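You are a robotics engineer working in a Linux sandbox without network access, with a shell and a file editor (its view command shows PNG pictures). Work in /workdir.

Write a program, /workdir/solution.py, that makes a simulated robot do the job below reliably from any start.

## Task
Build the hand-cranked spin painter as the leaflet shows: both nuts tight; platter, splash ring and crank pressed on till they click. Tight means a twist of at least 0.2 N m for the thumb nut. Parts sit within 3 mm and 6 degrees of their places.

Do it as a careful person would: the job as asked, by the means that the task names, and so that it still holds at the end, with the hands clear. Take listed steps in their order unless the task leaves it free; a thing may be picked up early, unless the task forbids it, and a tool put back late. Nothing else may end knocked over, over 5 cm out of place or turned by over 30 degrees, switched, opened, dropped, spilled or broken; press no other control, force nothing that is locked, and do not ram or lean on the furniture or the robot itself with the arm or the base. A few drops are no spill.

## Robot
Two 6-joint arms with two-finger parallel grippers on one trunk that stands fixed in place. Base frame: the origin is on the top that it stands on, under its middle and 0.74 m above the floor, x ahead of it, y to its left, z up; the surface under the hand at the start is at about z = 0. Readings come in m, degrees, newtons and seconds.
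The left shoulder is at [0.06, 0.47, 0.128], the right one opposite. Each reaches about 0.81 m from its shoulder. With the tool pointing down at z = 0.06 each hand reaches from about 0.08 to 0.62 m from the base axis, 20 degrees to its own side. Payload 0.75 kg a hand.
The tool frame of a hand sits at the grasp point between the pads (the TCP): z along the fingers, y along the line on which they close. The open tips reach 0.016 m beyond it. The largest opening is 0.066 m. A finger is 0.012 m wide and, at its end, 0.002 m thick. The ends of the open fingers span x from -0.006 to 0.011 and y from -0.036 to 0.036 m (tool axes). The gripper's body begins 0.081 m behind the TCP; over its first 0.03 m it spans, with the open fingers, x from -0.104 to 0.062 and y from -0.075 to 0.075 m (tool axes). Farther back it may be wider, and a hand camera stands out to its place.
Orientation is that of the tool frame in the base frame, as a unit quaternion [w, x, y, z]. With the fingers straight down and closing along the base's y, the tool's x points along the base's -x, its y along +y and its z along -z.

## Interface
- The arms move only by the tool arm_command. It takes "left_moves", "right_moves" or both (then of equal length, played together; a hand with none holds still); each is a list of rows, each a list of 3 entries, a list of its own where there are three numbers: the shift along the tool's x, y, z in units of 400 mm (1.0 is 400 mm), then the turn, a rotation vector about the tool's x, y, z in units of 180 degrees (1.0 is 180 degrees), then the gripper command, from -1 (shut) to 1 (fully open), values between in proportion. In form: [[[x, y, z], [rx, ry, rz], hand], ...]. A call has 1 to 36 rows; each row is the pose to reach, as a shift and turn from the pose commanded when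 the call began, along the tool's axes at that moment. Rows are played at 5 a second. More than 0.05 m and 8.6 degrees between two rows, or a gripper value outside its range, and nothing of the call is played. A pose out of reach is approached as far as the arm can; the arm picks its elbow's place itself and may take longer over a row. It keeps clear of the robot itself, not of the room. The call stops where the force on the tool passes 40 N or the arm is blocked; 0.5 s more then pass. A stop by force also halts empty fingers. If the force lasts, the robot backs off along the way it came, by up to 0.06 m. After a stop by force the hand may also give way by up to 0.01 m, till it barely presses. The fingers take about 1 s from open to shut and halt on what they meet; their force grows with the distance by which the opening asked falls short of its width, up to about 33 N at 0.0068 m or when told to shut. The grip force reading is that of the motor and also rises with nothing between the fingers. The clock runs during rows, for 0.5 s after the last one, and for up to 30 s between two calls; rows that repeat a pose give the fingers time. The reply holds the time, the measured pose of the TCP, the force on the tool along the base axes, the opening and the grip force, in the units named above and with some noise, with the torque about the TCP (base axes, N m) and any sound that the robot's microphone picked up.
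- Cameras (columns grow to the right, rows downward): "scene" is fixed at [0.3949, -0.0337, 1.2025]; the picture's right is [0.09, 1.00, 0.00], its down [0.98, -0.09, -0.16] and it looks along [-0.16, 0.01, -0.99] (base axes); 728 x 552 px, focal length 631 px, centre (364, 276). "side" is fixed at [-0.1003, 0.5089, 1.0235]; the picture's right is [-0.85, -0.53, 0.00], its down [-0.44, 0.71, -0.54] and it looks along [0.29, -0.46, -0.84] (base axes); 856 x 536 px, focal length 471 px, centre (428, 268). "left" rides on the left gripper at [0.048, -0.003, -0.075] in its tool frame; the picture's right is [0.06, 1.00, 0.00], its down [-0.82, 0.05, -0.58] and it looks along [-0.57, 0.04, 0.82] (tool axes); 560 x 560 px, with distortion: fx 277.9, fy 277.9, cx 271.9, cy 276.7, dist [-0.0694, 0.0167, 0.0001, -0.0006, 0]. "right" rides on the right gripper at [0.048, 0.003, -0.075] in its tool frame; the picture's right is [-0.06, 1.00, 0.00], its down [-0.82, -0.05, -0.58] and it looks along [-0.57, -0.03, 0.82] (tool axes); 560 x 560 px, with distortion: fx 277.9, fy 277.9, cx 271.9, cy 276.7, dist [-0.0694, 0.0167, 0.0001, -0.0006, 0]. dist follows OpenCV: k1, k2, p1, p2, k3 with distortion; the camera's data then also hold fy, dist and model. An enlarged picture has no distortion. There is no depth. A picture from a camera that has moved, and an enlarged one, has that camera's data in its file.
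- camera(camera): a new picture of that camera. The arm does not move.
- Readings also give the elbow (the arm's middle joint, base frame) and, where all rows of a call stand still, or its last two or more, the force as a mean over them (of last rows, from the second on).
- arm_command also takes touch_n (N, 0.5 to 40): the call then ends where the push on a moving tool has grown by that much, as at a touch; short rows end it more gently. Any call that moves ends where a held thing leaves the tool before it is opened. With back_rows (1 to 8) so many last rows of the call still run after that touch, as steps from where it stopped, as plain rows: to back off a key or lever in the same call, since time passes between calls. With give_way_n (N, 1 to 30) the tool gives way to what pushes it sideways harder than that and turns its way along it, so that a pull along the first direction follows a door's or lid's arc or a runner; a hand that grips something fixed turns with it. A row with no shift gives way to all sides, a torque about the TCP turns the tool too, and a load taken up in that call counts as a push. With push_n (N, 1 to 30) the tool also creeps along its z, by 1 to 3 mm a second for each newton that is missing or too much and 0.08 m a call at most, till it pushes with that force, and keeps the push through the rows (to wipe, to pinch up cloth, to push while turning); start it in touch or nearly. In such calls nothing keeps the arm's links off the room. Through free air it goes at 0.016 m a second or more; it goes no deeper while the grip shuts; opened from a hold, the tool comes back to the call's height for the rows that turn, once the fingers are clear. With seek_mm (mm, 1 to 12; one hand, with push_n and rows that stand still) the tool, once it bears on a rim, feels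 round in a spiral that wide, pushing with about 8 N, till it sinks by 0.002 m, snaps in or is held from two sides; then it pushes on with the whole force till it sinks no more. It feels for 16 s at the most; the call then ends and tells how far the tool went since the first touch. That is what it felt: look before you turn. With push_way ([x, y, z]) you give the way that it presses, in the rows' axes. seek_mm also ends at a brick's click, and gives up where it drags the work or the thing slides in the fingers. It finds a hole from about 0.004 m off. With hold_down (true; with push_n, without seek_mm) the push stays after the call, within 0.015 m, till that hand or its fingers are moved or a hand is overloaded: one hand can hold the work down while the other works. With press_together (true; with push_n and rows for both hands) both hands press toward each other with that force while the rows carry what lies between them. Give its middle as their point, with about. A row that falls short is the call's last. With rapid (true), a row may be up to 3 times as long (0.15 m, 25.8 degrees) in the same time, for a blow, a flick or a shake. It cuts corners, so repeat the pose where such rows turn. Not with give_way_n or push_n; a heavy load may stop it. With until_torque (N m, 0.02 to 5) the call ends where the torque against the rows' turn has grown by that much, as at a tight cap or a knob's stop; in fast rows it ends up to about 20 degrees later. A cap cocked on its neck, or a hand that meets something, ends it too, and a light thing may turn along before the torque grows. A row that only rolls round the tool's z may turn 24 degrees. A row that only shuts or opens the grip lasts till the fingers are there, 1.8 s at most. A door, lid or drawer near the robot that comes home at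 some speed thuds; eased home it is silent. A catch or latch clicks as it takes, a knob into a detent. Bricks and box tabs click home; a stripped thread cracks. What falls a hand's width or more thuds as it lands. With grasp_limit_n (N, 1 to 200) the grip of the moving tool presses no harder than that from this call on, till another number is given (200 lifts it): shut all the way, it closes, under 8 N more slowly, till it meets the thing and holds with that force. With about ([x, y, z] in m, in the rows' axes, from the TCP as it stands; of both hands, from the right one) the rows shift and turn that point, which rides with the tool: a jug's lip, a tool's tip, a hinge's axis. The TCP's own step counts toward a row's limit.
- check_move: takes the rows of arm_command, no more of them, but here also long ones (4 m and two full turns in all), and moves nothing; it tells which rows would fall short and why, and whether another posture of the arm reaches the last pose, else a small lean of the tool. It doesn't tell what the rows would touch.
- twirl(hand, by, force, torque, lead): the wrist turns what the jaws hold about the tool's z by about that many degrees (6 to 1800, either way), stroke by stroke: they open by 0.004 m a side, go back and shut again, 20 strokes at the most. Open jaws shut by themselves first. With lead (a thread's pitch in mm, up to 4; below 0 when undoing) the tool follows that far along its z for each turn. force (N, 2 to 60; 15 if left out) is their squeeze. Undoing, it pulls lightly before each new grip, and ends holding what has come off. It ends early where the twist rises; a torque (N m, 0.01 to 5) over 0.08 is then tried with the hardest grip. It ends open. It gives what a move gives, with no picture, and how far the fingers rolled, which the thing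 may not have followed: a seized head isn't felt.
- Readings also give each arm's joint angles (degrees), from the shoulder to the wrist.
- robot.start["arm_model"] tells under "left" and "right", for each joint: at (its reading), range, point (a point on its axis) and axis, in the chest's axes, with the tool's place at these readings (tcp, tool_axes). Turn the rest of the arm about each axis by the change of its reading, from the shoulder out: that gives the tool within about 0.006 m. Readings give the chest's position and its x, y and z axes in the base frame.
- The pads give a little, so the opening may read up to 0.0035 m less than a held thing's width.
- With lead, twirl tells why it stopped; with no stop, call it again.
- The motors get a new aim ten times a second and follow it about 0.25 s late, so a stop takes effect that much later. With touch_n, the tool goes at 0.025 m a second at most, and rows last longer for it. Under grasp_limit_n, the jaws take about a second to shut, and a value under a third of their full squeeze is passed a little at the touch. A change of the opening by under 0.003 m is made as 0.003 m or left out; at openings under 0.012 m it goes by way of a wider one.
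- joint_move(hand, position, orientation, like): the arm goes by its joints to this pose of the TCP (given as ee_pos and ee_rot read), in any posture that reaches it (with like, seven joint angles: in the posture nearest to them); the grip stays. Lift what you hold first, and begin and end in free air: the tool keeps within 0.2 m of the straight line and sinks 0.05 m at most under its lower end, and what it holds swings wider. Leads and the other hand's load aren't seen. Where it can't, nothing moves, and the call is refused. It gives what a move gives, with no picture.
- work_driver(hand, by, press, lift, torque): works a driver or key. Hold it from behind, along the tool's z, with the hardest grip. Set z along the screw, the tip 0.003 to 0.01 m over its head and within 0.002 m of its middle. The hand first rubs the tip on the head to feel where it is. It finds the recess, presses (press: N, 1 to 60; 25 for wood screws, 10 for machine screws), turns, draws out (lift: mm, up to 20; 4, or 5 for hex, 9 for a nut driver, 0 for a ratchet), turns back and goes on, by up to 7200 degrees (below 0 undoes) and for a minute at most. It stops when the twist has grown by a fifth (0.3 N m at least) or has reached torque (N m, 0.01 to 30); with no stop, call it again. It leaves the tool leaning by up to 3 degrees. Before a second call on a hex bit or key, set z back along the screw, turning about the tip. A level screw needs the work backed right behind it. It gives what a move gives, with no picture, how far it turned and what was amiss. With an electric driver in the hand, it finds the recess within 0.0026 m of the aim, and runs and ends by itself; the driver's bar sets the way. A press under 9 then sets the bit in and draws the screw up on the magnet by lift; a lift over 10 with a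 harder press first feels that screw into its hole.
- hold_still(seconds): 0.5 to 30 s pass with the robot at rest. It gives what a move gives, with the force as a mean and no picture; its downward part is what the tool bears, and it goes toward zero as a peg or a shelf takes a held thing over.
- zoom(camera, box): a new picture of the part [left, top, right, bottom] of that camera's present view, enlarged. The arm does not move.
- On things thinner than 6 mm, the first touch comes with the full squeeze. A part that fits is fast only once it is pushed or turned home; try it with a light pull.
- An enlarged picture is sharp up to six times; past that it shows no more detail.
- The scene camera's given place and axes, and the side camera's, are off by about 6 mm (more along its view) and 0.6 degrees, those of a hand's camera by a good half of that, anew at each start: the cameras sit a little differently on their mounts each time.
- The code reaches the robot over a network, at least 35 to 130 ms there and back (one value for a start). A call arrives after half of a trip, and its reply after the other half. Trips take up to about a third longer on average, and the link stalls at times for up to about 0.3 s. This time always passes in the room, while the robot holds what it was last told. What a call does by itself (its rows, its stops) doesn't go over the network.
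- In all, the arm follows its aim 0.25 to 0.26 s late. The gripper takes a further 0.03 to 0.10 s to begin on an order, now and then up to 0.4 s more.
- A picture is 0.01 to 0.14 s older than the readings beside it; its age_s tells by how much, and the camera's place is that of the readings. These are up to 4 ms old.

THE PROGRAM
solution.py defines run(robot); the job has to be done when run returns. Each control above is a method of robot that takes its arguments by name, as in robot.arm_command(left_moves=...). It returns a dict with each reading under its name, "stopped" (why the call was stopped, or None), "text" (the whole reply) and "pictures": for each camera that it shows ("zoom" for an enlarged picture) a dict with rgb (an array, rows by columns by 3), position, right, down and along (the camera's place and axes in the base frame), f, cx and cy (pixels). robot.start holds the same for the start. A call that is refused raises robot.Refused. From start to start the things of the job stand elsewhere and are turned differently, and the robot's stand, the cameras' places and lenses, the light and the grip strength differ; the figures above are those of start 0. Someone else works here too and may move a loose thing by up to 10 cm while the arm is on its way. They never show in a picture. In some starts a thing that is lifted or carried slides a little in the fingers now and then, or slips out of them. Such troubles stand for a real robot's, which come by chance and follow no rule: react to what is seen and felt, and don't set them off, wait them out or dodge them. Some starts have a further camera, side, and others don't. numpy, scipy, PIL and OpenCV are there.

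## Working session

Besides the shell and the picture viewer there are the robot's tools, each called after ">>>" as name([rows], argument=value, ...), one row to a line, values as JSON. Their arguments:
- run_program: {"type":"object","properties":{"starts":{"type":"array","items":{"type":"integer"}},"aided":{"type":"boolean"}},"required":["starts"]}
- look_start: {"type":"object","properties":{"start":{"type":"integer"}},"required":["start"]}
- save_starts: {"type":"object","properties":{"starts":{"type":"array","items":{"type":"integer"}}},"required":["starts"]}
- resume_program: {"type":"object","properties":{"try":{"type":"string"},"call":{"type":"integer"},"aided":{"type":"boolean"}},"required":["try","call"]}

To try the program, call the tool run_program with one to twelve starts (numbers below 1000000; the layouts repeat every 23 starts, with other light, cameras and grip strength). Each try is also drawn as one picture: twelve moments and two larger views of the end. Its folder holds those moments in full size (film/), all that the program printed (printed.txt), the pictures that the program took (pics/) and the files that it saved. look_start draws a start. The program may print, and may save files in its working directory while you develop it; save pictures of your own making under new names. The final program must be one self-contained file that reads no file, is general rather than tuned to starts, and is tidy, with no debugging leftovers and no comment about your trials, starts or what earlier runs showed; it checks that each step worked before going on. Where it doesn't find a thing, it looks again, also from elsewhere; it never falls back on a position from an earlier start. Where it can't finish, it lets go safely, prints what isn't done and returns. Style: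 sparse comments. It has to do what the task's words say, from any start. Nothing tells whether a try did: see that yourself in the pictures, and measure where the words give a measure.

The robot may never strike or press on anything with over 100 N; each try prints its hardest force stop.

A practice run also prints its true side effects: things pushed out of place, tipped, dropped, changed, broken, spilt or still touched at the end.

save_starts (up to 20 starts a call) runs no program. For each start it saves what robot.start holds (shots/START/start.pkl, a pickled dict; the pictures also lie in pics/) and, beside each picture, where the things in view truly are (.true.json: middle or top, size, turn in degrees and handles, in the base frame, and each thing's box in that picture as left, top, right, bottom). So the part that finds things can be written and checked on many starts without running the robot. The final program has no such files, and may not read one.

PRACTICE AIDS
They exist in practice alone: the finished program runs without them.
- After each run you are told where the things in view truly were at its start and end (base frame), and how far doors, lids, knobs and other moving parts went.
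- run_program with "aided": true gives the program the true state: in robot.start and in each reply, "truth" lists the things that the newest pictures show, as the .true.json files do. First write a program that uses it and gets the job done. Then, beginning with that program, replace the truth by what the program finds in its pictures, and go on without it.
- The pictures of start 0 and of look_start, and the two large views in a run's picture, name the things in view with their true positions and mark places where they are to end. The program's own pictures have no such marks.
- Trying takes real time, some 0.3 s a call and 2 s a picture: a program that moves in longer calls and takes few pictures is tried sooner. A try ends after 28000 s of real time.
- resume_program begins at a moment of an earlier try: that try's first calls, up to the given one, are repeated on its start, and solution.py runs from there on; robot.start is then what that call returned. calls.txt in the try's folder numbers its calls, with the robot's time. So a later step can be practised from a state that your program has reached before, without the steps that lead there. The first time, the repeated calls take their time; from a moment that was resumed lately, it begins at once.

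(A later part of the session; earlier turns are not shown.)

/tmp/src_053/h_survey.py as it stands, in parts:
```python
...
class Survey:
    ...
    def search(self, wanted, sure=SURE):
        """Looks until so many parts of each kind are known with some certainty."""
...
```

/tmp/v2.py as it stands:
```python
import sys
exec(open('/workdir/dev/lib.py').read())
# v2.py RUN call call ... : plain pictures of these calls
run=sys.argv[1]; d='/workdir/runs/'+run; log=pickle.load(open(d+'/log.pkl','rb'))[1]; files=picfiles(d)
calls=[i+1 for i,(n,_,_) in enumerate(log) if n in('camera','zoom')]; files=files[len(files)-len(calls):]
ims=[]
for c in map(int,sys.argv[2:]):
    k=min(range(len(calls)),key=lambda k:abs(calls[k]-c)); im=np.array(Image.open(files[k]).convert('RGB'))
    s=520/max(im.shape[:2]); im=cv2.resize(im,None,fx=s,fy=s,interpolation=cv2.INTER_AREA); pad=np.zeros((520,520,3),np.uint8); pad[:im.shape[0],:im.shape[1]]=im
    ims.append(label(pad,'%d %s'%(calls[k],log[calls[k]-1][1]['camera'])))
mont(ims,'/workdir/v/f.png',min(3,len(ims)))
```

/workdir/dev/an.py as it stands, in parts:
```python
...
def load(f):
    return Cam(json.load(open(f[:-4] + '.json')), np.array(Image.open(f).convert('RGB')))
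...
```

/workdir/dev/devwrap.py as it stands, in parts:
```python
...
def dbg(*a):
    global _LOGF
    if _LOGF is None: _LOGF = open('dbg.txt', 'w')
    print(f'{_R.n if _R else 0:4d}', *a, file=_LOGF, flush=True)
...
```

View /workdir/runs/053_start94/film.png

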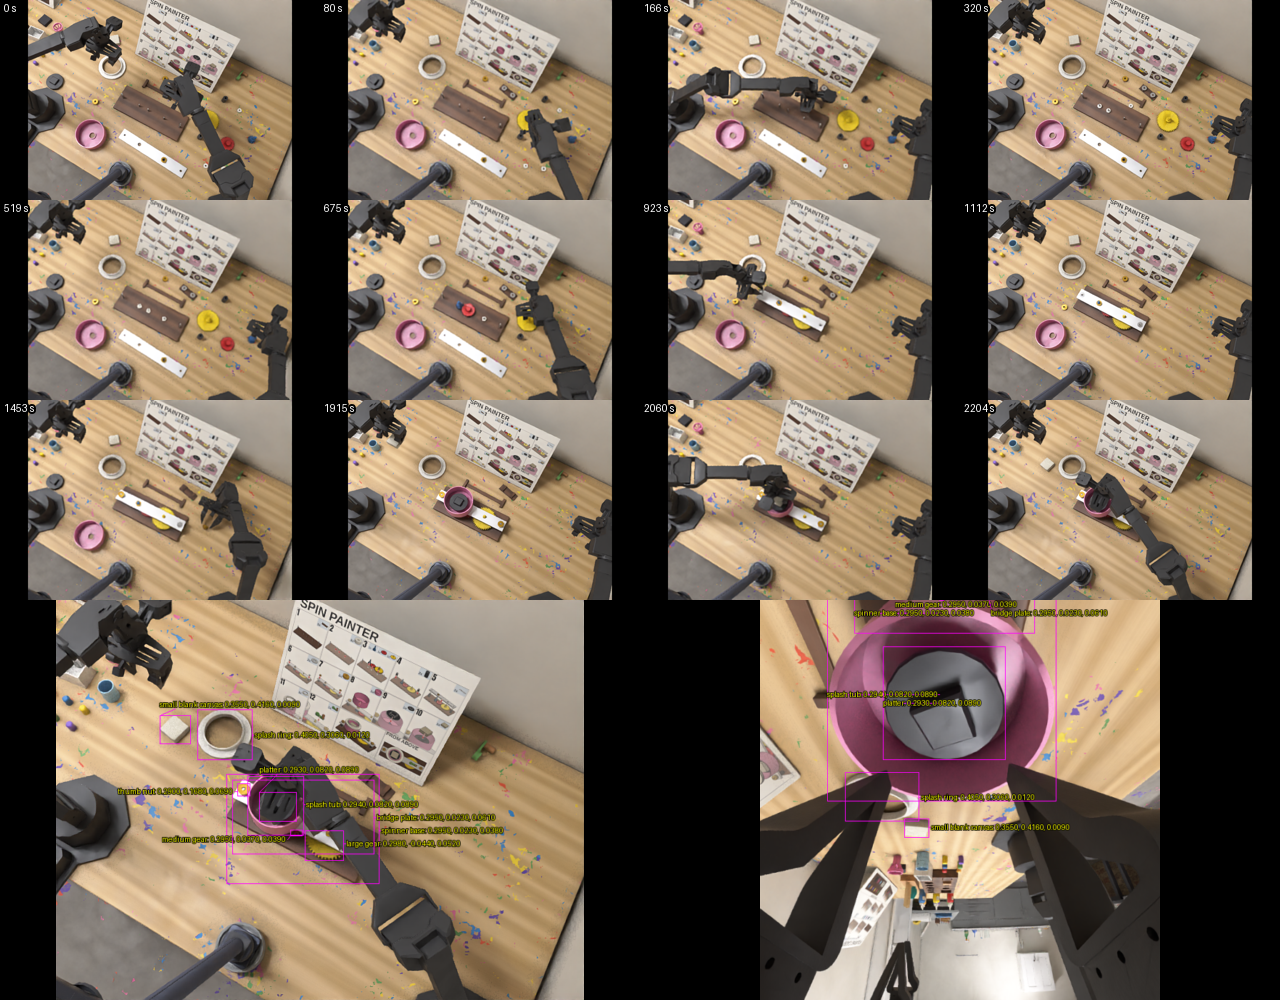

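```bash
cd /workdir/dev; export PYTHONPATH=.:$PYTHONPATH; cat > /tmp/c1.py <<'E'
import sys,pickle
run,a,b,side=sys.argv[1],float(sys.argv[2]),float(sys.argv[3]),sys.argv[4]
log=pickle.load(open('/workdir/runs/'+run+'/log.pkl','rb'))[1]
for i,(n,kw,r) in enumerate(log):
    if 'time' in r and a<=r['time']<=b:
        k=[k for k in kw if k.endswith('_moves')]
        print(i+1,n,r['time'],k and (k[0][:5],len(kw[k[0]]),round(kw[k[0]][-1][2],2)),{x:y for x,y in kw.items() if not x.endswith('_moves') and x!='box'},r.get(side+'_ee_pos'),r.get(side+'_grip_width'),r.get(side+'_grasp_force'),r.get('stopped'),'thud' if 'thud' in r.get('text','') else '')
E
python /tmp/c1.py 053_start94 1880 1935 left | cut -c1-170; sed -n '2203,2300p' ../runs/053_start94/dbg.txt | grep -v "  fit " | cut -c1-150
```

```text
1515 arm_command 1880.6 ('left_', 3, -1.0) {'grasp_limit_n': 12} [0.5365, 0.3788, 0.0186] 0.0497 9.8 None 
1516 arm_command 1881.9 ('left_', 4, -1.0) {} [0.5387, 0.3782, 0.0478] 0.0494 9.3 None 
1518 arm_command 1886.4 ('left_', 18, 0.74) {} [0.326, 0.1066, 0.17] 0.0575 0.1 None 
1519 arm_command 1887.7 ('left_', 4, 0.74) {} [0.3262, 0.1065, 0.1706] 0.0575 0.0 None 
1520 arm_command 1889.5 ('left_', 3, -1.0) {} [0.3254, 0.107, 0.1711] 0.0494 9.5 None 
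1521 joint_move 1890.2 [] {'hand': 'left', 'position': [0.3263926132520732, 0.10561538703121426, 0.18425796937975975], 'orientation': [0.015381928424771632, 0.58610563437
1522 arm_command 1891.5 ('left_', 4, -1.0) {} [0.3263, 0.107, 0.1714] 0.0494 10.1 None 
1523 arm_command 1892.7 ('left_', 3, -1.0) {} [0.3256, 0.1055, 0.197] 0.0494 9.8 None 
1525 arm_command 1896.9 ('left_', 14, -1.0) {} [0.5328, 0.3781, 0.0408] 0.0494 9.9 None 
1527 arm_command 1897.7 ('left_', 1, -1.0) {} [0.5334, 0.376, 0.0324] 0.0494 9.9 None 
1528 arm_command 1898.5 ('left_', 1, -1.0) {} [0.5329, 0.3741, 0.0289] 0.0494 10.0 None 
1529 arm_command 1899.2 ('left_', 1, -1.0) {} [0.532, 0.374, 0.0254] 0.0494 9.7 None 
1530 arm_command 1900.0 ('left_', 1, -1.0) {} [0.5308, 0.3742, 0.0228] 0.0494 10.0 None 
1531 arm_command 1900.7 ('left_', 1, -1.0) {} [0.5318, 0.3743, 0.0215] 0.0494 9.5 None 
1532 arm_command 1901.5 ('left_', 1, -1.0) {} [0.5306, 0.3743, 0.019] 0.0494 10.1 None 
1533 arm_command 1903.9 ('left_', 2, 0.87) {} [0.5307, 0.3743, 0.019] 0.0614 0.0 None 
1534 arm_command 1905.4 ('left_', 5, 0.87) {} [0.5331, 0.3738, 0.0485] 0.0614 0.1 None 
1535 arm_command 1909.8 ('left_', 19, 1.0) {} [0.3619, 0.4187, 0.2409] 0.066 0.0 None 
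1546 arm_command 1922.1 ('left_', 13, 0.87) {} [0.298, 0.0811, 0.1541] 0.0629 0.0 None thud
1549 arm_command 1925.8 ('left_', 13, 0.87) {} [0.295, 0.075, 0.1552] 0.0629 0.2 None 
1552 arm_command 1929.6 ('left_', 13, 0.87) {} [0.3018, 0.0833, 0.1535] 0.0629 0.1 None 
1555 arm_command 1933.3 ('left_', 13, 0.87) {} [0.2951, 0.0802, 0.1458] 0.0629 0.0 None 
1520 TROUBLE the part slipped out of the fingers 
1524 feel small blank canvas (0.20 -0.02 -0.07 | 0.21 -0.07 -0.43) 0.76 width 0.0494
1524    carry (211.13 266.82 -157.53 | 0.09 0.03 -65.01)
1526 feel small blank canvas (-0.03 -0.03 0.08 | 0.15 -0.01 -0.07) 0.78 width 0.0494
1526    carry (-1.53 -3.77 -0.75 | -0.09 0.31 -0.26)
1527    approach [ 1.89  1.7  11.3 ] [-6.5  0.9 -0.3]
1528    approach [ 1.47 -0.16  7.84] [ 3.7 -0.3  0.8]
1529    approach [ 0.62 -0.23  4.37] [2.1 0.1 1.7]
1530    approach [-0.58 -0.01  1.78] [ 1.8 -0.9  1.8]
1531    approach [0.5  0.09 0.5 ] [ 0.9 -0.3  2.6]
1532    lower [-0.69  0.11  2.02] [ 1.2 -1.1  6. ]
1536 find_work (0.06 -0.25 0.00 | 0.00 0.00 -0.08) 0.75 0.75
1546    [arm_command] heard: thud
1548 check small blank canvas (-0.63 -1.43 7.68 | 0.85 5.95 10.41) 0.19 0.75 excess 10.9
1551 check small blank canvas (1.08 0.04 10.52 | 0.10 0.10 16.12) 0.11 0.62 excess 10.6
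1554 check small blank canvas (0.04 -1.59 12.57 | -2.73 3.20 15.03) 0.15 0.54 excess 15.1
1554 plan small blank canvas [532.3 374.0 -1.2 | -139.1 tilt 0.0] direct left 1.4 0.5 1.0 [-9. 29. 91. -6. 54. 43.] [-58.  16.  92.  -3.  64.  31.]
1557 sight (-0.08 0.05 0.00 | 0.00 0.00 0.43) 0.79
```

```bash
cd /workdir; cat src/b_arm.py
```

```text
# ---------------------------------------------------------------- arms

PINCH = shift(3.5 * MM, 0, 16.5 * MM)
FINGER = [Convex([(-2, -0.5, 18), (10, -0.5, 19), (-2, 2.5, 17), (10, 2.5, 18),
                  (-23, 7, -55), (28, 7, -55), (-23, 33, -55), (28, 33, -55)]),
          box((-23, 6, -90), (34, 45, -50))]
HAND = [box((-36, -76, -150), (36, 76, -80)), box((30, -22, -90), (64, 22, -70)), Round(45, -240, -140),
        Convex([(x, y, z) for x, z in ((-105, -80), (-115, -111), (-115, -170), (64, -170), (64, -80)) for y in (-30, 30)])]
UPPER_ARM, FOREARM = box((-15, -50, 0), (60, 50, 300)), Round(38, -40, 300)


def fingers(width):
    """Both fingers, in the tool's frame."""
    one = placed(FINGER, shift(y=width / 2))
    return one + placed(one, np.diag([1.0, -1.0, 1.0, 1.0]))


def reachable(q):
    return np.isfinite(q).all()


class Arm:
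    """One arm. Joint vectors are as the motors read them; poses are the true ones."""

    UPPER, FORE, HAND = np.array([0.0595, 0.0, 0.3]), 0.3, 0.1997
    OPEN = 0.066
    LOW = np.array([-170, -95, 8, -170, 15, -168]) * DEG
    HIGH = np.array([170, 66, 170, 170, 120, 168]) * DEG
    STIFFNESS = np.array([55, 265, 240, 65, 70, 10])
    PROBES = np.r_[np.zeros((1, 6)), 1e-5 * np.eye(6)]
    CUBE = np.array(list(itertools.product(np.linspace(-1, 1, 9), repeat=3)))

    def __init__(self, robot, side):
        self.robot, self.side = robot, side
        model = robot.start["arm_model"][side]
        self.shoulder = np.round(np.add(model["point"][1], robot.start["chest position"]), 3)
        s = np.sign(model["axis"][0][2])
        self.signs = np.array([s, 1, 1, s, 1, s])
        self.error, self.sounds = np.zeros(20), []
        self.read(robot.start)
        self.aim, self.grip, self.adrift = self.q.copy(), 1.0, True
        self.slack = np.zeros(6)
        self.lens = Picture(robot.start["pictures"][side], side)
        self.mount = inv(self.chain(self.q)[-1]) @ self.lens.given

    def chain(self, q):
        """Frames of shoulder, elbow, wrist and tool."""
        q = np.asarray(q)
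        shoulder = shift(*self.shoulder) @ turn(2, q[..., 0]) @ turn(1, q[..., 1])
        elbow = shoulder @ shift(*self.UPPER) @ turn(1, q[..., 2])
        wrist = elbow @ shift(z=self.FORE) @ turn(2, q[..., 3]) @ turn(1, q[..., 4])
        return shoulder, elbow, wrist, wrist @ turn(2, q[..., 5]) @ shift(z=self.HAND)

    def solve(self, T):
        """Joints of the ideal arm for poses; not a number where there are none."""
        w = T[..., :3, 3] - self.HAND * T[..., :3, 2] - self.shoulder
        a, d = norm(self.UPPER), norm(w)
        d = np.where((d > 0.05) & (d < a + self.FORE), d, np.nan)
        bend = np.arctan2(self.UPPER[0], self.UPPER[2])
        q1 = np.arctan2(w[..., 1], w[..., 0])
        q2 = np.arccos(w[..., 2] / d) - np.arccos((a * a + d * d - self.FORE ** 2) / (2 * a * d)) - bend
        q3 = np.arccos((d * d - a * a - self.FORE ** 2) / (2 * a * self.FORE)) + bend
        R = turn(1, -q2 - q3) @ turn(2, -q1) @ T
        return np.stack([q1, q2, q3, np.arctan2(R[..., 1, 2], R[..., 0, 2]),
                         np.arccos(R[..., 2, 2].clip(-1, 1)), np.arctan2(R[..., 2, 1], -R[..., 2, 0])], -1)

    @staticmethod
    def levers(q):
        """How gravity bears on shoulder, elbow and wrist."""
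        hand = np.sin(q[..., 1] + q[..., 2] + q[..., 4])
        fore = np.sin(q[..., 1] + q[..., 2]) + hand / 3
        return np.stack([0 * hand, 1.5 * np.sin(q[..., 1] + 0.2) + fore, fore, 0 * hand, hand, 0 * hand], -1)

    def bias(self, q, error=None):
        """What the joints truly stand at beyond their readings: offsets and sag."""
        e = self.error if error is None else error
        return e[:6] + self.levers(q) * (0, e[12], e[13], 0, e[14], 0)

    def friction(self, q):
        """How far an aim must lead its joint before that moves."""
        return ((0.3, 0.33, 0.55, 0.07, 0.1, 0.2) + self.levers(q) * (0, 0.21, 0, 0, 0, 0)) * DEG

    def lead(self, q, way):
        return q + np.sign(way) * self.friction(q) - self.levers(q) * (0, 0.68, 0.73, 0, 0, 0) * DEG

    def strain(self):
        """How far each aim leads its joint now, within the joint's friction."""
        return np.clip(self.aim - self.lead(self.q, 0), -self.friction(self.q), self.friction(self.q))

    def stand(self, error=None):
        """How the arm's foot sits differently from its model."""
        e = self.error if error is None else error
        return shift(*self.shoulder) @ twist([*e[15:], 0]) @ shift(*-self.shoulder)

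    def tool(self, q=None, error=None):
        q = self.q if q is None else q
        return self.stand(error) @ self.chain(q + self.bias(q, error))[-1]

    def camera(self, q=None, error=None):
        e = self.error if error is None else error
        return self.tool(q, e) @ twist(e[6:12]) @ self.mount

    def joints(self, T):
        """Readings at which the tool truly has these poses; not a number where it cannot."""
        q = self.solve(inv(self.stand()) @ T)
        q = q - self.bias(q - self.error[:6])
        return np.where(self.allows(q)[..., None], q, np.nan)

    def allows(self, q):
        return np.all((q > self.LOW) & (q < self.HIGH), -1)

    def shoulder_room(self, q):
        """How far the hand is from the zone round the shoulder that the robot refuses to enter."""
        knuckles = apply(self.chain(q)[-1], [(0, -0.04, -0.11), (0, 0.04, -0.11)]) - (*self.shoulder[:2], 0.105)
        return norm(knuckles.clip((-1, -1, 0))).min() - 0.146

    def read(self, reply):
        self.reply = reply
        w, x, y, z = reply[self.side + "_ee_rot"]
        T = frame(Rotation.from_quat([x, y, z, w]).as_matrix(), reply[self.side + "_ee_pos"])
        q = np.delete(reply[self.side + "_joint angles"], 2) * self.signs * DEG
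        F = self.chain(q + self.PROBES)[-1]
        J = (F[1:, :3, 3] - F[0, :3, 3]).T / 1e-5
        # The place is read more finely than the angles, so it corrects them.
        self.q = q + J.T @ np.linalg.solve(J @ J.T + 0.01 * np.eye(3), T[:3, 3] - F[0, :3, 3])
        self.width = reply[self.side + "_grip_width"]
        self.force = np.array(reply.get(self.side + "_mean force", reply[self.side + "_force"]))
        self.sounds += [reply["heard"]] if "heard" in reply else []
        self.twist = -T[:3, 2] @ reply[self.side + "_ft_torque"]
        return reply

    def play(self, path, grip=None, **options):
        """Sends the motors' aims through these joint vectors, one a row."""
        if not reachable(path):
            raise Failed("a pose is out of reach")
        self.grip = self.grip if grip is None else grip
        aim, q = self.aim, self.q
        for k in range(0, len(path), 36):
            rows = [[(D[:3, 3] / 0.4).tolist(), (rotvec(D) / np.pi).tolist(), float(self.grip)]
                    for D in inv(self.chain(self.aim)[-1]) @ self.chain(path[k:k + 36])[-1]]
            reply = self.read(self.robot.arm_command(**{self.side + "_moves": rows}, **options))
            self.aim = np.array(path[k:k + 36][-1])
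            short = "out of reach" in reply["text"]
            if reply["stopped"] or short:
                self.aim, self.adrift = self.q.copy(), True
                if short:
                    raise Failed("the arm fell short of a pose")
                if "left the tool" in reply["text"]:
                    raise Failed("the part slipped out of the fingers")
                break
        band, moved = self.friction(self.q), self.q - q
        expected = np.where(abs(moved) > 0.15 * DEG, np.sign(moved) * band,
                            np.clip(self.slack + self.aim - aim - moved, -band, band))
        self.slack = (expected + self.strain()) / 2
        return reply

    def rows(self, waypoints, last, step=0.035, angle=7.5 * DEG):
        """Joint vectors from `last` through the waypoints, a row apart."""
        if not reachable(waypoints):
            raise Failed("a pose is out of reach")
        path = []
        for q in waypoints:
            F = self.chain(np.linspace(last, q, 9))[-1]
            metres = 8 * norm(np.diff(F[:, :3, 3], axis=0)).max()
            turned = 8 * max(norm(rotvec(inv(a) @ b)) for a, b in zip(F, F[1:]))
            n = int(np.ceil(max(metres / step, turned / angle, 1e-6)))
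            path += list(np.linspace(last, q, n + 1)[1:])
            last = q
        return path

    def anchor(self):
        """Makes the aim known again after a call was cut short."""
        if self.adrift:
            self.aim, self.adrift = self.lead(self.q, 0), False
            T = self.chain(self.aim)[-1]
            self.read(self.robot.joint_move(hand=self.side, position=T[:3, 3].tolist(),
                                            orientation=np.roll(Rotation.from_matrix(T[:3, :3]).as_quat(), 1).tolist()))
            self.slack = self.strain()

    def travel(self, waypoints, grip=None, step=0.035):
        self.anchor()
        aims, way = [], np.zeros(6)
        for last, q in zip([self.q, *waypoints], waypoints):
            way = np.where(abs(q - last) > 0.05 * DEG, q - last, way)
            aims.append(self.lead(q, way))
        reply = self.play(self.rows(aims, self.aim, step), grip)
        self.slack = self.strain()
        return reply

    def rates(self, at):
        """How a frame on the tool moves with the joints, and the joints with a pure shift of the aim."""
        true, ideal = (np.array([difference(T, F[0]) for T in F[1:]]).T / 1e-5
                       for F in (self.tool(self.q + self.PROBES) @ at, self.chain(self.q + self.PROBES)[-1]))
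        return true, np.linalg.inv(ideal)[:, :3]

    def shifted(self, shifts):
        """Aims that keep the present one's orientation, which the robot follows only in coarse steps."""
        return self.solve(np.array([shift(*d) for d in shifts]) @ self.chain(self.aim)[-1])

    def glide(self, goal, at):
        """Brings a frame that rides with the tool to a point, allowing for the slack of each joint."""
        J, per_shift = self.rates(at)
        best = wanted = goal - (self.tool() @ at)[:3, 3]
        band = self.friction(self.q)
        for span in (9 * MM, 2 * MM, 0.5 * MM):
            shifts = best + span * self.CUBE
            pull = self.slack + shifts @ per_shift.T
            misses = (pull - pull.clip(-band, band)) @ J[:3].T - wanted
            best = shifts[(norm(misses * (1, 1, 0.4)) ** 2 + (shifts - wanted) ** 2 @ (0.008, 0.008, 0.001)).argmin()]
        self.play(self.shifted(np.linspace(0, best, 2 + int(norm(best) / 0.012))[1:]))

    def relax(self):
        """Stops pushing on whatever the tool has met."""
        self.anchor()
        self.play(np.linspace(self.aim, self.lead(self.q, 0), 5)[1:])

    def roll(self, to, step, **options):
        """Turns the last joint alone, by a step a row."""
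        rows = 2 + int(abs(to - self.aim[5]) / step)
        return self.play(np.linspace(self.aim, [*self.aim[:5], to], rows)[1:], **options)

    def give(self, at, force):
        """How far the joints yield when a frame on the tool pushes with this force."""
        return self.rates(at)[0][:3].T @ force / self.STIFFNESS

    def bear(self, q, at, force):
        """Aims at which the joints stand at q while a frame on the tool pushes with this force."""
        give = self.give(at, force)
        return self.lead(q, np.where(abs(give) > 0.1 * DEG, give, 0)) + give

    def outward(self, point):
        return unit((point - self.shoulder) * (1, 1, 0))

    def opening(self, width):
        return float(np.clip(2 * width / self.OPEN - 1, -1, 1))

    def frames(self, q):
        return self.stand() @ np.array(self.chain(q + self.bias(q)))

    def solids(self):
        shoulder, elbow, _, tool = self.frames(self.q)
        return [UPPER_ARM.moved(shoulder), FOREARM.moved(elbow), *placed(HAND + fingers(self.width), tool)]

    def look(self, box=None):
        if box is None:
            data = self.robot.camera(camera=self.side)["pictures"][self.side]
        else:
            data = self.robot.zoom(camera=self.side, box=[int(b) for b in box])["pictures"]["zoom"]
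        picture = Picture(data, self.side)
        picture.joints = self.solve(picture.given @ inv(self.mount))
        picture.masks = placed(fingers(self.width), inv(twist(self.error[6:12]) @ self.mount))
        picture.T = self.camera(picture.joints)
        return picture
```

```bash
cd /workdir/dev; export PYTHONPATH=.:$PYTHONPATH; python /tmp/c1.py 053_start94 1940 1990 left | cut -c1-140 | head -30; python - <<'E'
import pickle
log=pickle.load(open('/workdir/runs/053_start94/log.pkl','rb'))[1]
print([(i+1,kw.get('camera')) for i,(n,kw,r) in enumerate(log) if n in('camera','zoom') and 1500<i<1640])
E
```

```text
1561 arm_command 1948.1 ('left_', 3, 0.87) {} [0.5386, 0.3734, 0.0765] 0.0629 0.0 None 
1562 arm_command 1950.3 ('left_', 8, 1.0) {} [0.3618, 0.4184, 0.242] 0.066 0.0 None 
1573 arm_command 1962.5 ('left_', 13, 0.87) {} [0.2937, 0.0794, 0.1572] 0.0629 0.1 None 
1576 arm_command 1968.8 ('left_', 25, 0.87) {} [0.2896, 0.0801, 0.1566] 0.0629 0.0 None 
1579 arm_command 1970.4 ('left_', 2, 0.87) {} [0.2938, 0.0828, 0.1547] 0.0629 0.0 None 
1582 arm_command 1972.0 ('left_', 2, 0.87) {} [0.2953, 0.0823, 0.1453] 0.0629 0.1 None 
1585 arm_command 1978.6 ('left_', 27, 0.87) {} [0.358, 0.4178, 0.0563] 0.0629 0.0 None 
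1587 arm_command 1980.2 ('left_', 2, 0.87) {} [0.3587, 0.4138, 0.0417] 0.0629 0.1 None 
1588 arm_command 1980.9 ('left_', 1, 0.87) {} [0.3587, 0.4129, 0.0333] 0.0629 0.0 None 
1589 arm_command 1981.7 ('left_', 1, 0.87) {} [0.3586, 0.4146, 0.0286] 0.0629 0.1 None 
1590 arm_command 1982.4 ('left_', 1, 0.87) {} [0.3581, 0.4145, 0.0254] 0.0629 0.0 None 
1591 arm_command 1983.2 ('left_', 1, 0.87) {} [0.3584, 0.4156, 0.0235] 0.0629 0.2 None 
1592 arm_command 1983.9 ('left_', 1, 0.87) {} [0.357, 0.4156, 0.0206] 0.0629 0.0 None 
1593 arm_command 1986.1 ('left_', 3, -1.0) {'grasp_limit_n': 12} [0.3561, 0.4163, 0.0194] 0.0497 10.0 None 
1594 arm_command 1987.4 ('left_', 4, -1.0) {} [0.359, 0.4166, 0.0538] 0.0497 9.3 None 
[(1502, 'left'), (1503, 'left'), (1505, 'left'), (1506, 'left'), (1508, 'left'), (1517, 'left'), (1524, 'left'), (1526, 'left'), (1536, 'scene'), (1537, 'scene'), (1538, 'scene'), (1539, 'scene'), (1540, 'scene'), (1541, 'scene'), (1542, 'scene'), (1543, 'scene'), (1544, 'scene'), (1545, 'scene'), (1547, 'left'), (1548, 'left'), (1550, 'left'), (1551, 'left'), (1553, 'left'), (1554, 'left'), (1556, 'left'), (1557, 'left'), (1559, 'left'), (1560, 'left'), (1563, 'scene'), (1564, 'scene'), (1565, 'scene'), (1566, 'scene'), (1567, 'scene'), (1568, 'scene'), (1569, 'scene'), (1570, 'scene'), (1571, 'scene'), (1572, 'scene'), (1574, 'left'), (1575, 'left'), (1577, 'left'), (1578, 'left'), (1580, 'left'), (1581, 'left'), (1583, 'left'), (1584, 'left'), (1586, 'left'), (1595, 'left'), (1597, 'left'), (1598, 'left'), (1607, 'left'), (1610, 'left'), (1611, 'left'), (1618, 'left'), (1620, 'left'), (1622, 'left'), (1623, 'left'), (1631, 'left'), (1634, 'left'), (1636, 'left'), (1637, 'left')]
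```

```bash
cd /workdir/dev; export PYTHONPATH=.:$PYTHONPATH; python /tmp/v2.py 053_start94 1508 1517 1537 1586 1595 1607
```

```text
(no output)
```

View /workdir/v/f.png

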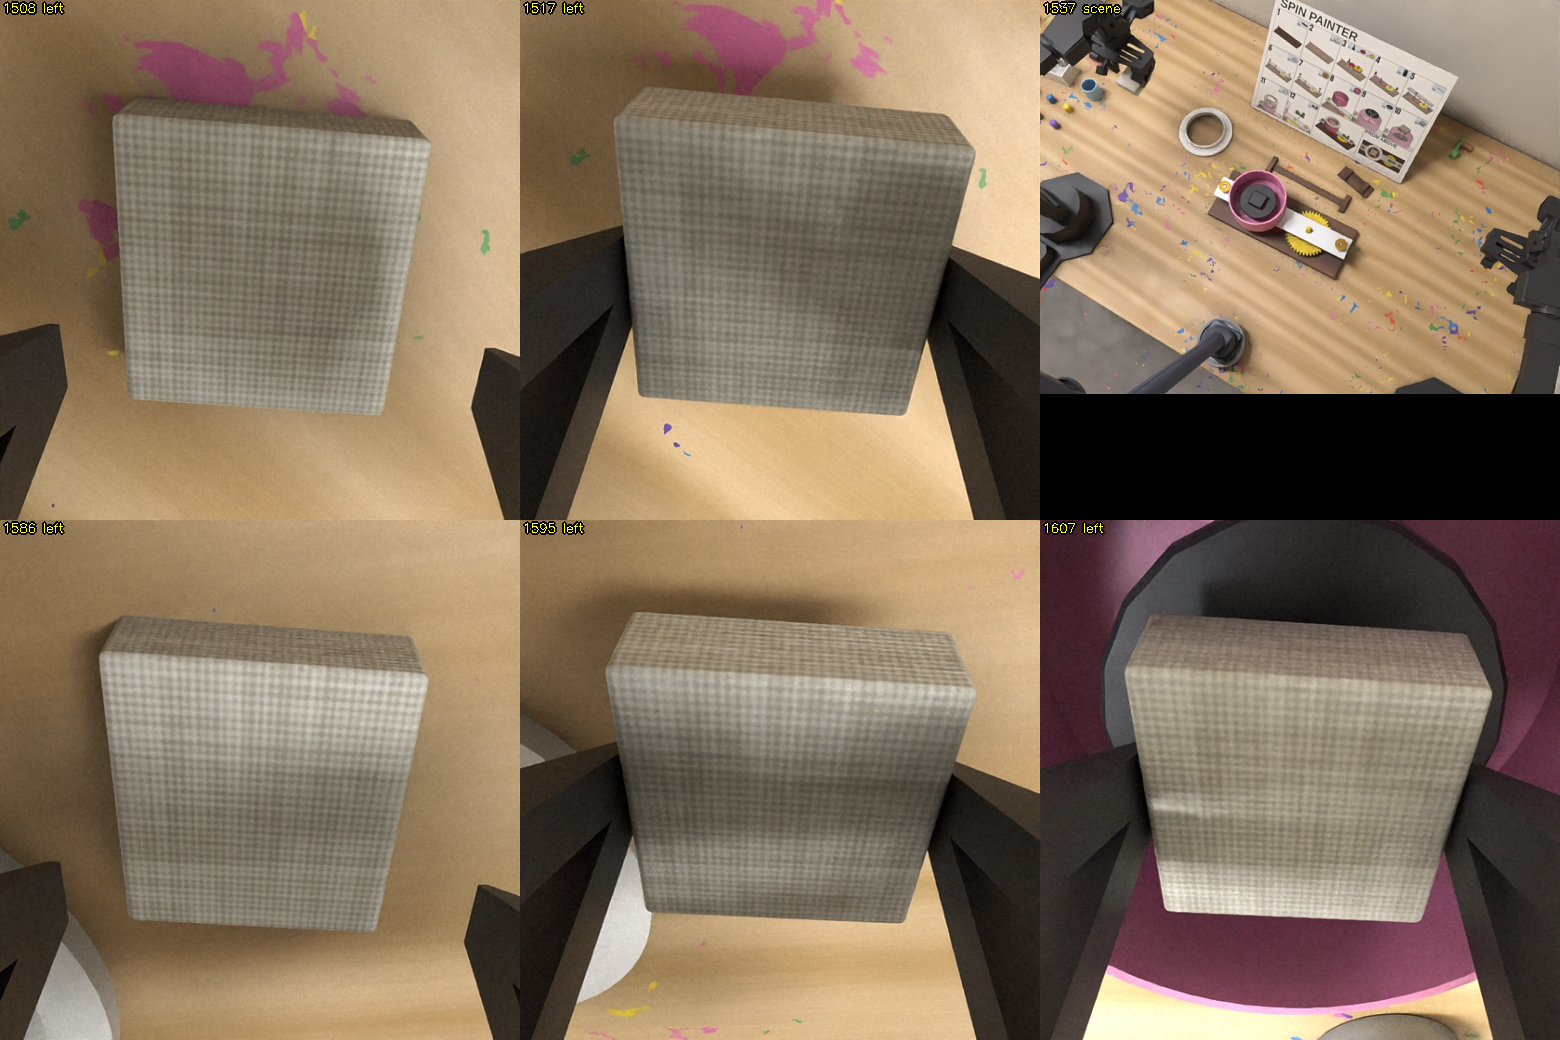

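```bash
cd /workdir/dev; export PYTHONPATH=.:$PYTHONPATH; sed -n '1224,1947p' ../runs/053_start96/dbg.txt | grep -v -E "  fit |   approach|   lower" | cut -c1-150 | head -50
```

```text
1203 ==== seat 15 small blank canvas real 2346 clock 1565.0
1203 plan small blank canvas [460.9 420.4 0.0 | 69.4 tilt 0.0] direct left 0.7 0.0 0.7 [ -9.  21. 103.   4.  58.  11.] [-62.  22.  82.   3.  78.  27.]
1206 sight (0.05 0.08 0.00 | 0.00 0.00 -0.01) 0.72
1208 inspect small blank canvas [461.2 420.3 0.0 | 69.2 tilt 0.0] 0.76 1.00 
1215 grasp width 0.0498 0.0498 10.1
1217 feel small blank canvas (-0.18 -0.11 0.17 | 0.71 -0.25 -0.10) 0.70 width 0.0498
1217    carry (-190.68 -343.60 86.75 | -0.23 -1.65 -69.45)
1218    [arm_command] heard: thud
1220 INJECT slip small blank canvas [406.7 212.9 129.7 | 31.3 tilt 0.4] 0.0
1220 TROUBLE the part slipped out of the fingers 
1223 find_work (-0.06 0.06 0.00 | 0.00 0.00 -0.09) 0.75 0.75
1241 check small blank canvas (-0.08 -2.02 7.25 | 0.03 3.47 14.78) 0.11 0.54 excess 8.9
1244 check small blank canvas (-0.45 -1.49 9.98 | 2.80 0.36 -15.13) 0.09 0.79 excess 11.5
1247 check small blank canvas (1.95 -0.10 7.85 | -0.49 6.16 -11.90) 0.10 0.46 excess 11.0
1247 plan small blank canvas [268.6 157.5 53.3 | -0.1 tilt 5.9] direct left 4.2 3.2 1.0 [-51.  10. 109.  -9.  61.  43.] [-60.  16.  92.  -3.  66.  32.
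1250 sight (0.04 0.01 0.00 | 0.00 0.00 0.02) 0.79
1253 inspect small blank canvas [272.5 151.7 53.2 | 167.6 tilt 87.3] 0.55 0.50 perched True
1253 TROUBLE the small blank canvas lies otherwise than it had seemed 
1256 find_work (-0.08 0.12 0.00 | 0.00 0.00 -0.08) 0.77 0.77
1274 check small blank canvas (0.02 -3.00 2.39 | -0.72 0.55 15.15) 0.12 0.54 excess 2.9
1277 check small blank canvas (-2.18 -0.54 7.38 | 3.42 -5.47 -12.30) 0.12 0.12 excess 11.3
1280 check small blank canvas (0.58 2.60 7.30 | -3.73 -6.10 12.48) 0.13 0.21 excess 11.6
1280 plan small blank canvas [272.5 151.7 53.2 | -0.1 tilt 87.3] direct left 20.6 11.3 9.3 [-33.   7. 132. -68.  50. -74.] [-51.   5. 116. -43.  37.  
1283 sight (-0.03 0.16 0.00 | 0.00 0.00 0.01) 0.64
1285 inspect small blank canvas [270.0 158.0 14.1 | -0.9 tilt 9.9] 0.86 0.00 perched False
1285 TROUBLE the small blank canvas lies otherwise than it had seemed 
1288 find_work (0.15 0.25 0.00 | 0.00 0.00 -0.17) 0.76 0.76
1306 check small blank canvas (-1.00 -0.93 0.27 | -0.06 -2.37 -0.86) 0.10 0.58 excess 1.3
1309 check small blank canvas (2.48 1.08 17.74 | -3.58 5.16 -16.67) 0.14 0.71 excess 21.6
1312 check small blank canvas (1.05 -3.03 14.60 | 3.07 -0.49 10.91) 0.12 0.62 excess 16.2
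1312 plan small blank canvas [270.0 158.0 14.1 | -0.9 tilt 9.9] direct left 5.8 2.8 3.0 [-48.  13. 114. -18.  52.  55.] [-60.  16.  92.  -3.  66.  32.
1315 sight (0.04 -0.18 0.00 | 0.00 0.00 -0.03) 0.77
1318 inspect small blank canvas [277.9 159.8 13.2 | -1.0 tilt 2.9] 0.50 0.00 perched True
1318 TROUBLE the small blank canvas was not where it had been seen 
1321 find_work (0.04 0.28 0.00 | 0.00 0.00 -0.07) 0.76 0.76
1339 check small blank canvas (-3.16 -0.17 -1.14 | -2.77 -3.53 -18.76) 0.16 0.79 excess 1.5
1343 check small blank canvas (1.24 -0.99 5.43 | 2.69 -0.23 0.43) 0.16 0.21 excess 6.7
1346 check small blank canvas (-0.04 3.47 10.79 | -3.26 -0.36 -1.65) 0.17 0.67 excess 12.4
1346 plan small blank canvas [268.4 155.8 53.3 | -0.6 tilt 5.1] direct left 5.3 2.7 2.6 [-55.  14. 102.  -1.  69.  37.] [ -62.   21.   84.    3.   77.
1349 sight (-0.12 -0.08 0.00 | 0.00 0.00 -0.25) 0.84
1351 inspect small blank canvas [270.4 151.8 42.1 | -0.1 tilt 13.9] 0.83 0.00 perched True
1351 TROUBLE the small blank canvas lies otherwise than it had seemed 
1354 find_work (-0.21 -0.14 0.00 | 0.00 0.00 -0.37) 0.76 0.76
1372 check small blank canvas (0.34 -0.03 13.01 | -0.79 6.22 -16.53) 0.08 0.17 excess 16.4
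1376 check small blank canvas (-4.12 -2.01 9.94 | 8.01 -11.30 -16.51) 0.14 0.08 excess 18.3
1379 check small blank canvas (-0.00 -0.99 7.28 | 3.07 2.86 17.94) 0.11 0.58 excess 9.8
1379 plan small blank canvas [270.4 151.8 42.1 | -0.1 tilt 13.9] direct left 5.4 2.4 3.0 [-46.  11. 111. -22.  58.  55.] [ -64.   27.   74.    8.   90
1382 sight (0.06 -0.12 0.00 | 0.00 0.00 0.58) 0.82
1385 inspect small blank canvas [273.2 153.0 53.4 | 3.0 tilt 22.5] 0.34 0.31 perched True
1385 TROUBLE the small blank canvas was not where it had been seen 
```

```bash
cd /workdir; python - <<'E'
import glob,re
for f in sorted(glob.glob('runs/04[3-9]*/dbg.txt')+glob.glob('runs/05*/dbg.txt')):
    L=[l for l in open(f) if '  fit ' not in l and '  approach' not in l]
    for i,l in enumerate(L):
        m=re.search(r'inspect (.*?) \[(.*?)\] ([\d.]+) ([\d.]+)(.*)',l)
        if m and float(m[4])<0.2 and float(m[3])>0.6:
            print(f[5:-8],l.strip()[:110],'->',L[i+1].strip()[:60])
E
```

```text
046_start31 557 inspect thumb nut [574.7 315.1 0.0 | 7.0 tilt 0.0] 0.80 0.17 0.80 1 -> 557 TROUBLE the thumb nut was not where it had been seen
048_start48 492 inspect long spacer [519.4 -241.4 0.0 | 0.0 tilt 0.0] 0.81 0.17 0.81 1 -> 499 grasp width 0.0203 0.022 32.7
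049_start47 1239 inspect thumb nut [225.1 -130.3 12.7 | -69.5 tilt 180.0] 0.67 0.17 0.49 35 -> 1239 TROUBLE the thumb nut was not where it had been seen
049_start47 1329 inspect thumb nut [225.1 -130.8 12.2 | 170.3 tilt 180.0] 0.66 0.17 0.49 35 -> 1329 TROUBLE the thumb nut was not where it had been seen
051_start71 552 inspect long spacer [522.9 -241.1 0.0 | 0.0 tilt 0.0] 0.89 0.17 0.89 1 -> 559 grasp width 0.0203 0.022 32.3
051_start74 805 inspect washer [499.9 -173.2 12.7 | 0.0 tilt 0.0] 0.79 0.00 0.79 1 -> 812 grasp width 0.0224 0.024 32.7
051_start79 305 inspect axle collar [192.2 18.4 17.0 | 69.5 tilt 45.5] 0.65 0.00 0.18 35 -> 305 TROUBLE the axle collar was not where it had been seen
052_start73 1688 inspect small blank canvas [274.8 162.4 19.9 | 10.8 tilt 10.0] 0.89 0.00 perched True -> 1688 TROUBLE the small blank canvas lies otherwise than it h
052_start73 1732 inspect small blank canvas [260.6 152.1 0.0 | 3.9 tilt 0.0] 0.98 0.00 -> 1732 TROUBLE the small blank canvas lies otherwise than it h
052_start73 1884 inspect small blank canvas [275.1 164.1 18.4 | 7.4 tilt 4.9] 0.90 0.00 perched True -> 1884 TROUBLE the small blank canvas lies otherwise than it h
052_start73 1904 inspect small blank canvas [274.7 162.0 16.4 | 3.0 tilt 9.8] 0.66 0.00 perched False -> 1904 TROUBLE the small blank canvas was not where it had bee
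052_start92 473 inspect long spacer [259.3 466.6 15.2 | -55.5 tilt 96.1] 0.65 0.00 perched True -> 473 TROUBLE the long spacer was not where it had been seen
053_start96 1285 inspect small blank canvas [270.0 158.0 14.1 | -0.9 tilt 9.9] 0.86 0.00 perched False -> 1285 TROUBLE the small blank canvas lies otherwise than it h
053_start96 1351 inspect small blank canvas [270.4 151.8 42.1 | -0.1 tilt 13.9] 0.83 0.00 perched True -> 1351 TROUBLE the small blank canvas lies otherwise than it h
053_start96 1414 inspect small blank canvas [272.6 148.1 16.5 | -0.1 tilt 1.7] 0.90 0.00 perched True -> 1414 TROUBLE the small blank canvas lies otherwise than it h
053_start98 987 inspect thumb nut [193.0 86.5 13.0 | -177.0 tilt 180.0] 0.69 0.17 -> 987 TROUBLE the thumb nut was not where it had been seen
```

```bash
cd /workdir; sed -n '2218,$p' runs/053_start95/dbg.txt | grep -v -E "  fit |   approach|   lower|check|find_work|sight" | cut -c1-150 | head -40;  sed -n '697,765p' runs/053_start99/dbg.txt | grep -v -E "  fit |   approach|   lower|check|find_work|sight" | cut -c1-150 | head -20; sed -n '2009,$p' runs/053_start96/dbg.txt | grep -v -E "   approach|   lower|genexpr|recognise|rummage" | cut -c1-150 | grep -A14 "TROUBLE the crank" | head -40
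```

```text
1909 ==== seat 14 platter real 3794 clock 2509.9
1909 plan platter [275.6 452.6 0.0 | 71.7 tilt 0.0] direct left 0.0 0.0 0.0 [ -5. -13. 145.   1.  46.  13.] [-65.  26.  76.   1.  76.  19.]
1914 inspect platter [275.7 452.2 0.0 | 73.7 tilt 0.0] 0.57 1.00 
1922 grasp width 0.0343 0.0334 33.0
1924 feel platter (0.51 -0.44 0.22 | -0.69 -0.41 2.69) 0.37 width 0.0339
1924    carry (-11.69 -414.03 79.10 | -1.21 -0.51 -65.44)
1925    [arm_command] heard: thud
1927 INJECT slip platter [339.4 263.1 142.8 | 36.3 tilt 0.5] 0.0
1927 TROUBLE the part slipped out of the fingers 
1949 plan platter [240.8 391.2 2.9 | 5.7 tilt 21.0] direct left 1.3 0.7 0.6 [-30.  -7. 139.   5.  57.  52.] [-69.  23.  80.  11.  72. -77.]
1955 inspect platter [241.7 385.9 2.9 | 66.7 tilt 21.0] 0.29 1.00 
1955 TROUBLE the platter was not where it had been seen 
2016 plan platter [242.8 391.4 2.9 | -84.2 tilt 21.0] direct left 2.6 1.8 0.8 [ -34.  -12.  144.   11.   53. -137.] [-70.  23.  81.  11.  72. 102.]
2024 inspect platter [242.9 385.2 2.7 | 65.5 tilt 0.3] 0.42 0.98 
2024 TROUBLE the platter was not where it had been seen 
2124 plan platter [387.5 423.5 17.3 | 101.3 tilt 2.1] direct left 2.0 0.0 2.0 [-10.   4. 121.   4.  53. -22.] [-65.  26.  76.   1.  76.  19.]
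2131 inspect platter [401.4 420.2 0.0 | 101.7 tilt 0.0] 0.22 0.86 
2131 TROUBLE the platter was not where it had been seen 
2231 plan platter [241.1 391.3 2.9 | 2.4 tilt 21.0] direct left 4.1 2.0 2.1 [-36.  -2. 136.  13.  63. -44.] [-65.  25.  77.   1.  76. -70.]
2238 inspect platter [241.5 385.8 2.7 | 83.6 tilt 0.5] 0.43 0.98 
2238 TROUBLE the platter lies otherwise than it had seemed 
2260 plan platter [241.5 385.8 2.7 | -6.4 tilt 0.5] direct left 2.5 0.0 2.5 [-26. -16. 147.   2.  47. -20.] [-66.  25.  77.   1.  76. 109.]
2266 inspect platter [240.8 387.0 2.7 | -6.4 tilt 0.5] 0.41 0.98 
2266 TROUBLE the platter was not where it had been seen 
2366 plan platter [391.7 406.8 16.9 | 101.7 tilt 3.3] direct left 2.7 0.2 2.5 [ -9.   9. 114.  -2.  61. -20.] [-61.  28.  72.  -8.  81. -65.]
2373 inspect platter [392.6 405.5 -5.8 | 98.4 tilt 25.5] 0.19 0.37 perched False
2373 TROUBLE the platter was not where it had been seen 
2476 inspect platter [394.3 297.6 66.5 | 42.0 tilt 69.0] 0.26 0.36 perched False
2476 TROUBLE the platter was not where it had been seen 
2476 GAVE UP
2478 Traceback (most recent call last):
  File "solution.py", line 2391, in run
    try: ws.persist(SEATS[k])
         ~~~~~~~~~~^^^^^^^^^^
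  File "solution.py", line 2255, in persist
    raise Failed(f"the {seat.kind.name} could not be fitted")
<run_path>.Failed: the platter could not be fitted

 678 ==== seat 8 bridge plate real 1051 clock 717.0
 678 plan bridge plate [419.0 -173.9 12.0 | -92.1 tilt 0.0] direct right 0.0 0.0 0.0 [ 41.  29.  87.  -4.  63. -46.] [ 57.   7. 113.  -4.  59. -38.]
 682 inspect bridge plate [419.7 -173.4 12.0 | -92.1 tilt 0.0] 0.85 0.94 
 689 grasp width 0.0476 0.048 32.7
 691 feel bridge plate (-0.45 -0.09 0.39 | 0.28 -0.64 -0.04) 0.83 width 0.0476
 691    carry (-160.25 -11.74 68.18 | 1.22 -1.92 6.68)
 692    [arm_command] stopped in row 7 (right hand): the held thing left the tool; the commanded pose is now the measured one
 692 TROUBLE the part slipped out of the fingers 
 724 inspect bridge plate [359.3 -176.2 0.0 | -84.5 tilt 0.0] 0.79 0.94 
 724 TROUBLE no hand can bring the bridge plate 
 753 inspect bridge plate [359.5 -176.0 0.0 | -84.5 tilt 0.0] 0.81 0.94 
 753 TROUBLE no hand can bring the bridge plate 
1520 TROUBLE the crank has left the fingers 
1524 find_work (0.01 0.86 0.00 | 0.00 0.00 -0.04) 0.74 0.74
1539 plan crank [496.2 -331.8 12.0 | 120.1 tilt 90.0] relay [365.0 -240.0 12.0 | 0.0 tilt 90.0] right 20.8 0.6 0.1 [  17.   29.   87.    4.   64. -109
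1541 inspect crank [496.4 -332.7 12.0 | 121.0 tilt 90.0] 0.62 0.96 
1548 grasp width 0.0135 0.014 33.8
1550       fit 1138 feel pic 588 (-0.63 1.55 -0.71 | 1.18 0.32 -0.08) 0.75
1550 feel crank (-1.60 -0.26 0.82 | 0.33 -1.18 0.04) 0.75 width 0.0135
1550    carry (-133.07 90.06 -11.88 | -2.08 0.61 -120.75)
1552       fit 1139 feel pic 589 (0.17 -0.04 -0.22 | -0.03 -0.23 -0.20) 0.82
1552 feel crank (-0.16 -0.04 0.23 | 0.04 -0.23 0.19) 0.82 width 0.0135
1552    carry (0.83 0.01 0.09 | -0.18 0.23 0.08)
1562 plan crank [365.8 -240.2 12.0 | 0.0 tilt 90.0] relay [365.0 -240.0 -0.0 | -90.0 tilt 0.0] right 20.2 13.0 7.1 [   7.   23.  118.   63.   59. -129
1564 inspect crank [365.5 -240.5 11.4 | -2.2 tilt 90.0] 0.63 0.92 
1572 grasp width 0.0145 0.016 32.9
1574       fit 1187 feel pic 591 (-0.31 0.32 0.70 | 2.33 -1.16 0.91) 0.71
```

```bash
cd /workdir; sed -n '2195,2235p' runs/053_start96/dbg.txt | grep -v -E "   approach|   lower|genexpr|recognise|rummage" | cut -c1-190; grep -c "place of the" runs/04[5-9]*/dbg.txt runs/05*/dbg.txt | grep -v ":0"; cat /tmp/v1.py
```

```text
1574       fit 1187 feel pic 591 (-0.31 0.32 0.70 | 2.33 -1.16 0.91) 0.71
1574 feel crank (-0.71 0.40 -0.19 | -0.20 -2.26 -1.57) 0.71 width 0.0145
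1574    carry (-3.45 -0.78 -30.98 | -72.88 67.01 -62.31)
1576       fit 1188 feel pic 592 (0.04 -0.06 -0.05 | -0.12 -0.05 -0.05) 0.67
1576 feel crank (-0.06 -0.06 0.01 | 0.06 -0.04 0.12) 0.67 width 0.0145
1576    carry (-0.29 0.64 -0.50 | -0.38 0.22 -0.14)
1585 plan crank [365.7 -240.1 -0.0 | -90.0 tilt 0.0] direct right 0.1 0.0 0.1 [ 38.  17. 109.  -0.  53. -55.] [ 64.  26.  80.  -0.  74. -29.]
1587       fit 1189 track pic 593 (-0.59 -0.52 0.00 | 0.00 0.00 0.06) 0.73
1588       fit 1190 sight pic 594 (0.50 0.00 0.00 | 0.00 0.00 0.50) 0.00
1588 sight (0.50 0.00 0.00 | 0.00 0.00 0.50) 0.00
1588 TROUBLE the place of the crank is not seen 
1591 find_work (0.54 0.47 0.00 | 0.00 0.00 -0.03) 0.74 0.74
1606 plan crank [365.5 -240.3 0.0 | -90.5 tilt 0.0] direct right 1.0 0.5 0.5 [ 42.  21. 104.  -9.  62. -46.] [ 66.  33.  69.  -4.  87. -27.]
1608       fit 1191 track pic 611 (-0.26 -0.16 0.00 | 0.00 0.00 0.04) 0.73
1609       fit 1192 sight pic 612 (0.00 0.00 0.00 | 0.00 0.00 0.00) 0.00
1609 sight (0.00 0.00 0.00 | 0.00 0.00 0.00) 0.00
1609 TROUBLE the place of the crank is not seen 
1612 find_work (0.28 0.15 0.00 | 0.00 0.00 -0.04) 0.74 0.74
1627 plan crank [365.5 -240.4 0.0 | -90.5 tilt 0.0] direct right 1.4 0.5 0.9 [ 33.  14. 115.  11.  46. -67.] [ 62.  20.  90.   5.  61. -33.]
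1629       fit 1193 track pic 629 (-0.20 -0.20 0.00 | 0.00 0.00 -0.05) 0.75
1630       fit 1194 sight pic 630 (-0.35 0.24 0.00 | 0.00 0.00 -0.53) 0.84
1630 sight (-0.35 0.24 0.00 | 0.00 0.00 -0.53) 0.84
runs/052_start77/dbg.txt:6
runs/053_start96/dbg.txt:2
import sys; sys.path.insert(0,'/workdir/dev')
from lib import *
ims=[]
for arg in sys.argv[1:]:
    run,calls=arg.split(':'); fits=loadfits(run)
    for c in map(int,calls.split(',')):
        fs=[f for f in fits if f['picture'].call==c]; f=max(fs,key=lambda f:f['out'][1]); p=f['picture']; sc=330/p.rgb.shape[1]
        ims.append(label(overlay(p,placed(f['solids'],f['out'][0]),f['others'],sc,im=cv2.resize(p.rgb,None,fx=sc,fy=sc,interpolation=cv2.INTER_AREA)),'%s %d %.2f'%(run[-2:],c,f['out'][1])))
    del fits
mont(ims,'/workdir/v/f.png',min(4,len(ims)))
```

```bash
cd /workdir; grep -H "is not on its seat" runs/0[3-5]*/dbg.txt | cut -c1-120; echo; grep -H "INJECT slip" runs/0[4-5]*/dbg.txt | awk '$NF>0.005' | cut -c1-150; echo; grep -h "grasp width.* 0.0498 " runs/0[4-5]*/dbg.txt | awk '{print $4}' | sort | uniq -c; grep -h -A0 "feel small blank" runs/0[4-5]*/dbg.txt | awk '{print $NF}' | sort | uniq -c
```

```text
runs/052_start75/dbg.txt: 224 INJECT slip small gear [280.1 72.0 63.4 | 27.9 tilt 0.8] 0.0065
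runs/053_start94/dbg.txt:1520 INJECT slip small blank canvas [321.5 108.4 152.4 | -74.3 tilt 0.1] 0.0494
runs/053_start96/dbg.txt: 257 INJECT slip small gear [271.2 77.2 47.3 | -27.9 tilt 0.5] 0.0106

      1 0.0
      1 0.0493
      4 0.0494
      4 0.0495
     14 0.0496
      6 0.0497
      6 0.0498
    179 --
      9 0.0493
     21 0.0494
     22 0.0495
     64 0.0496
     42 0.0497
     21 0.0498
      1 0.0502
```

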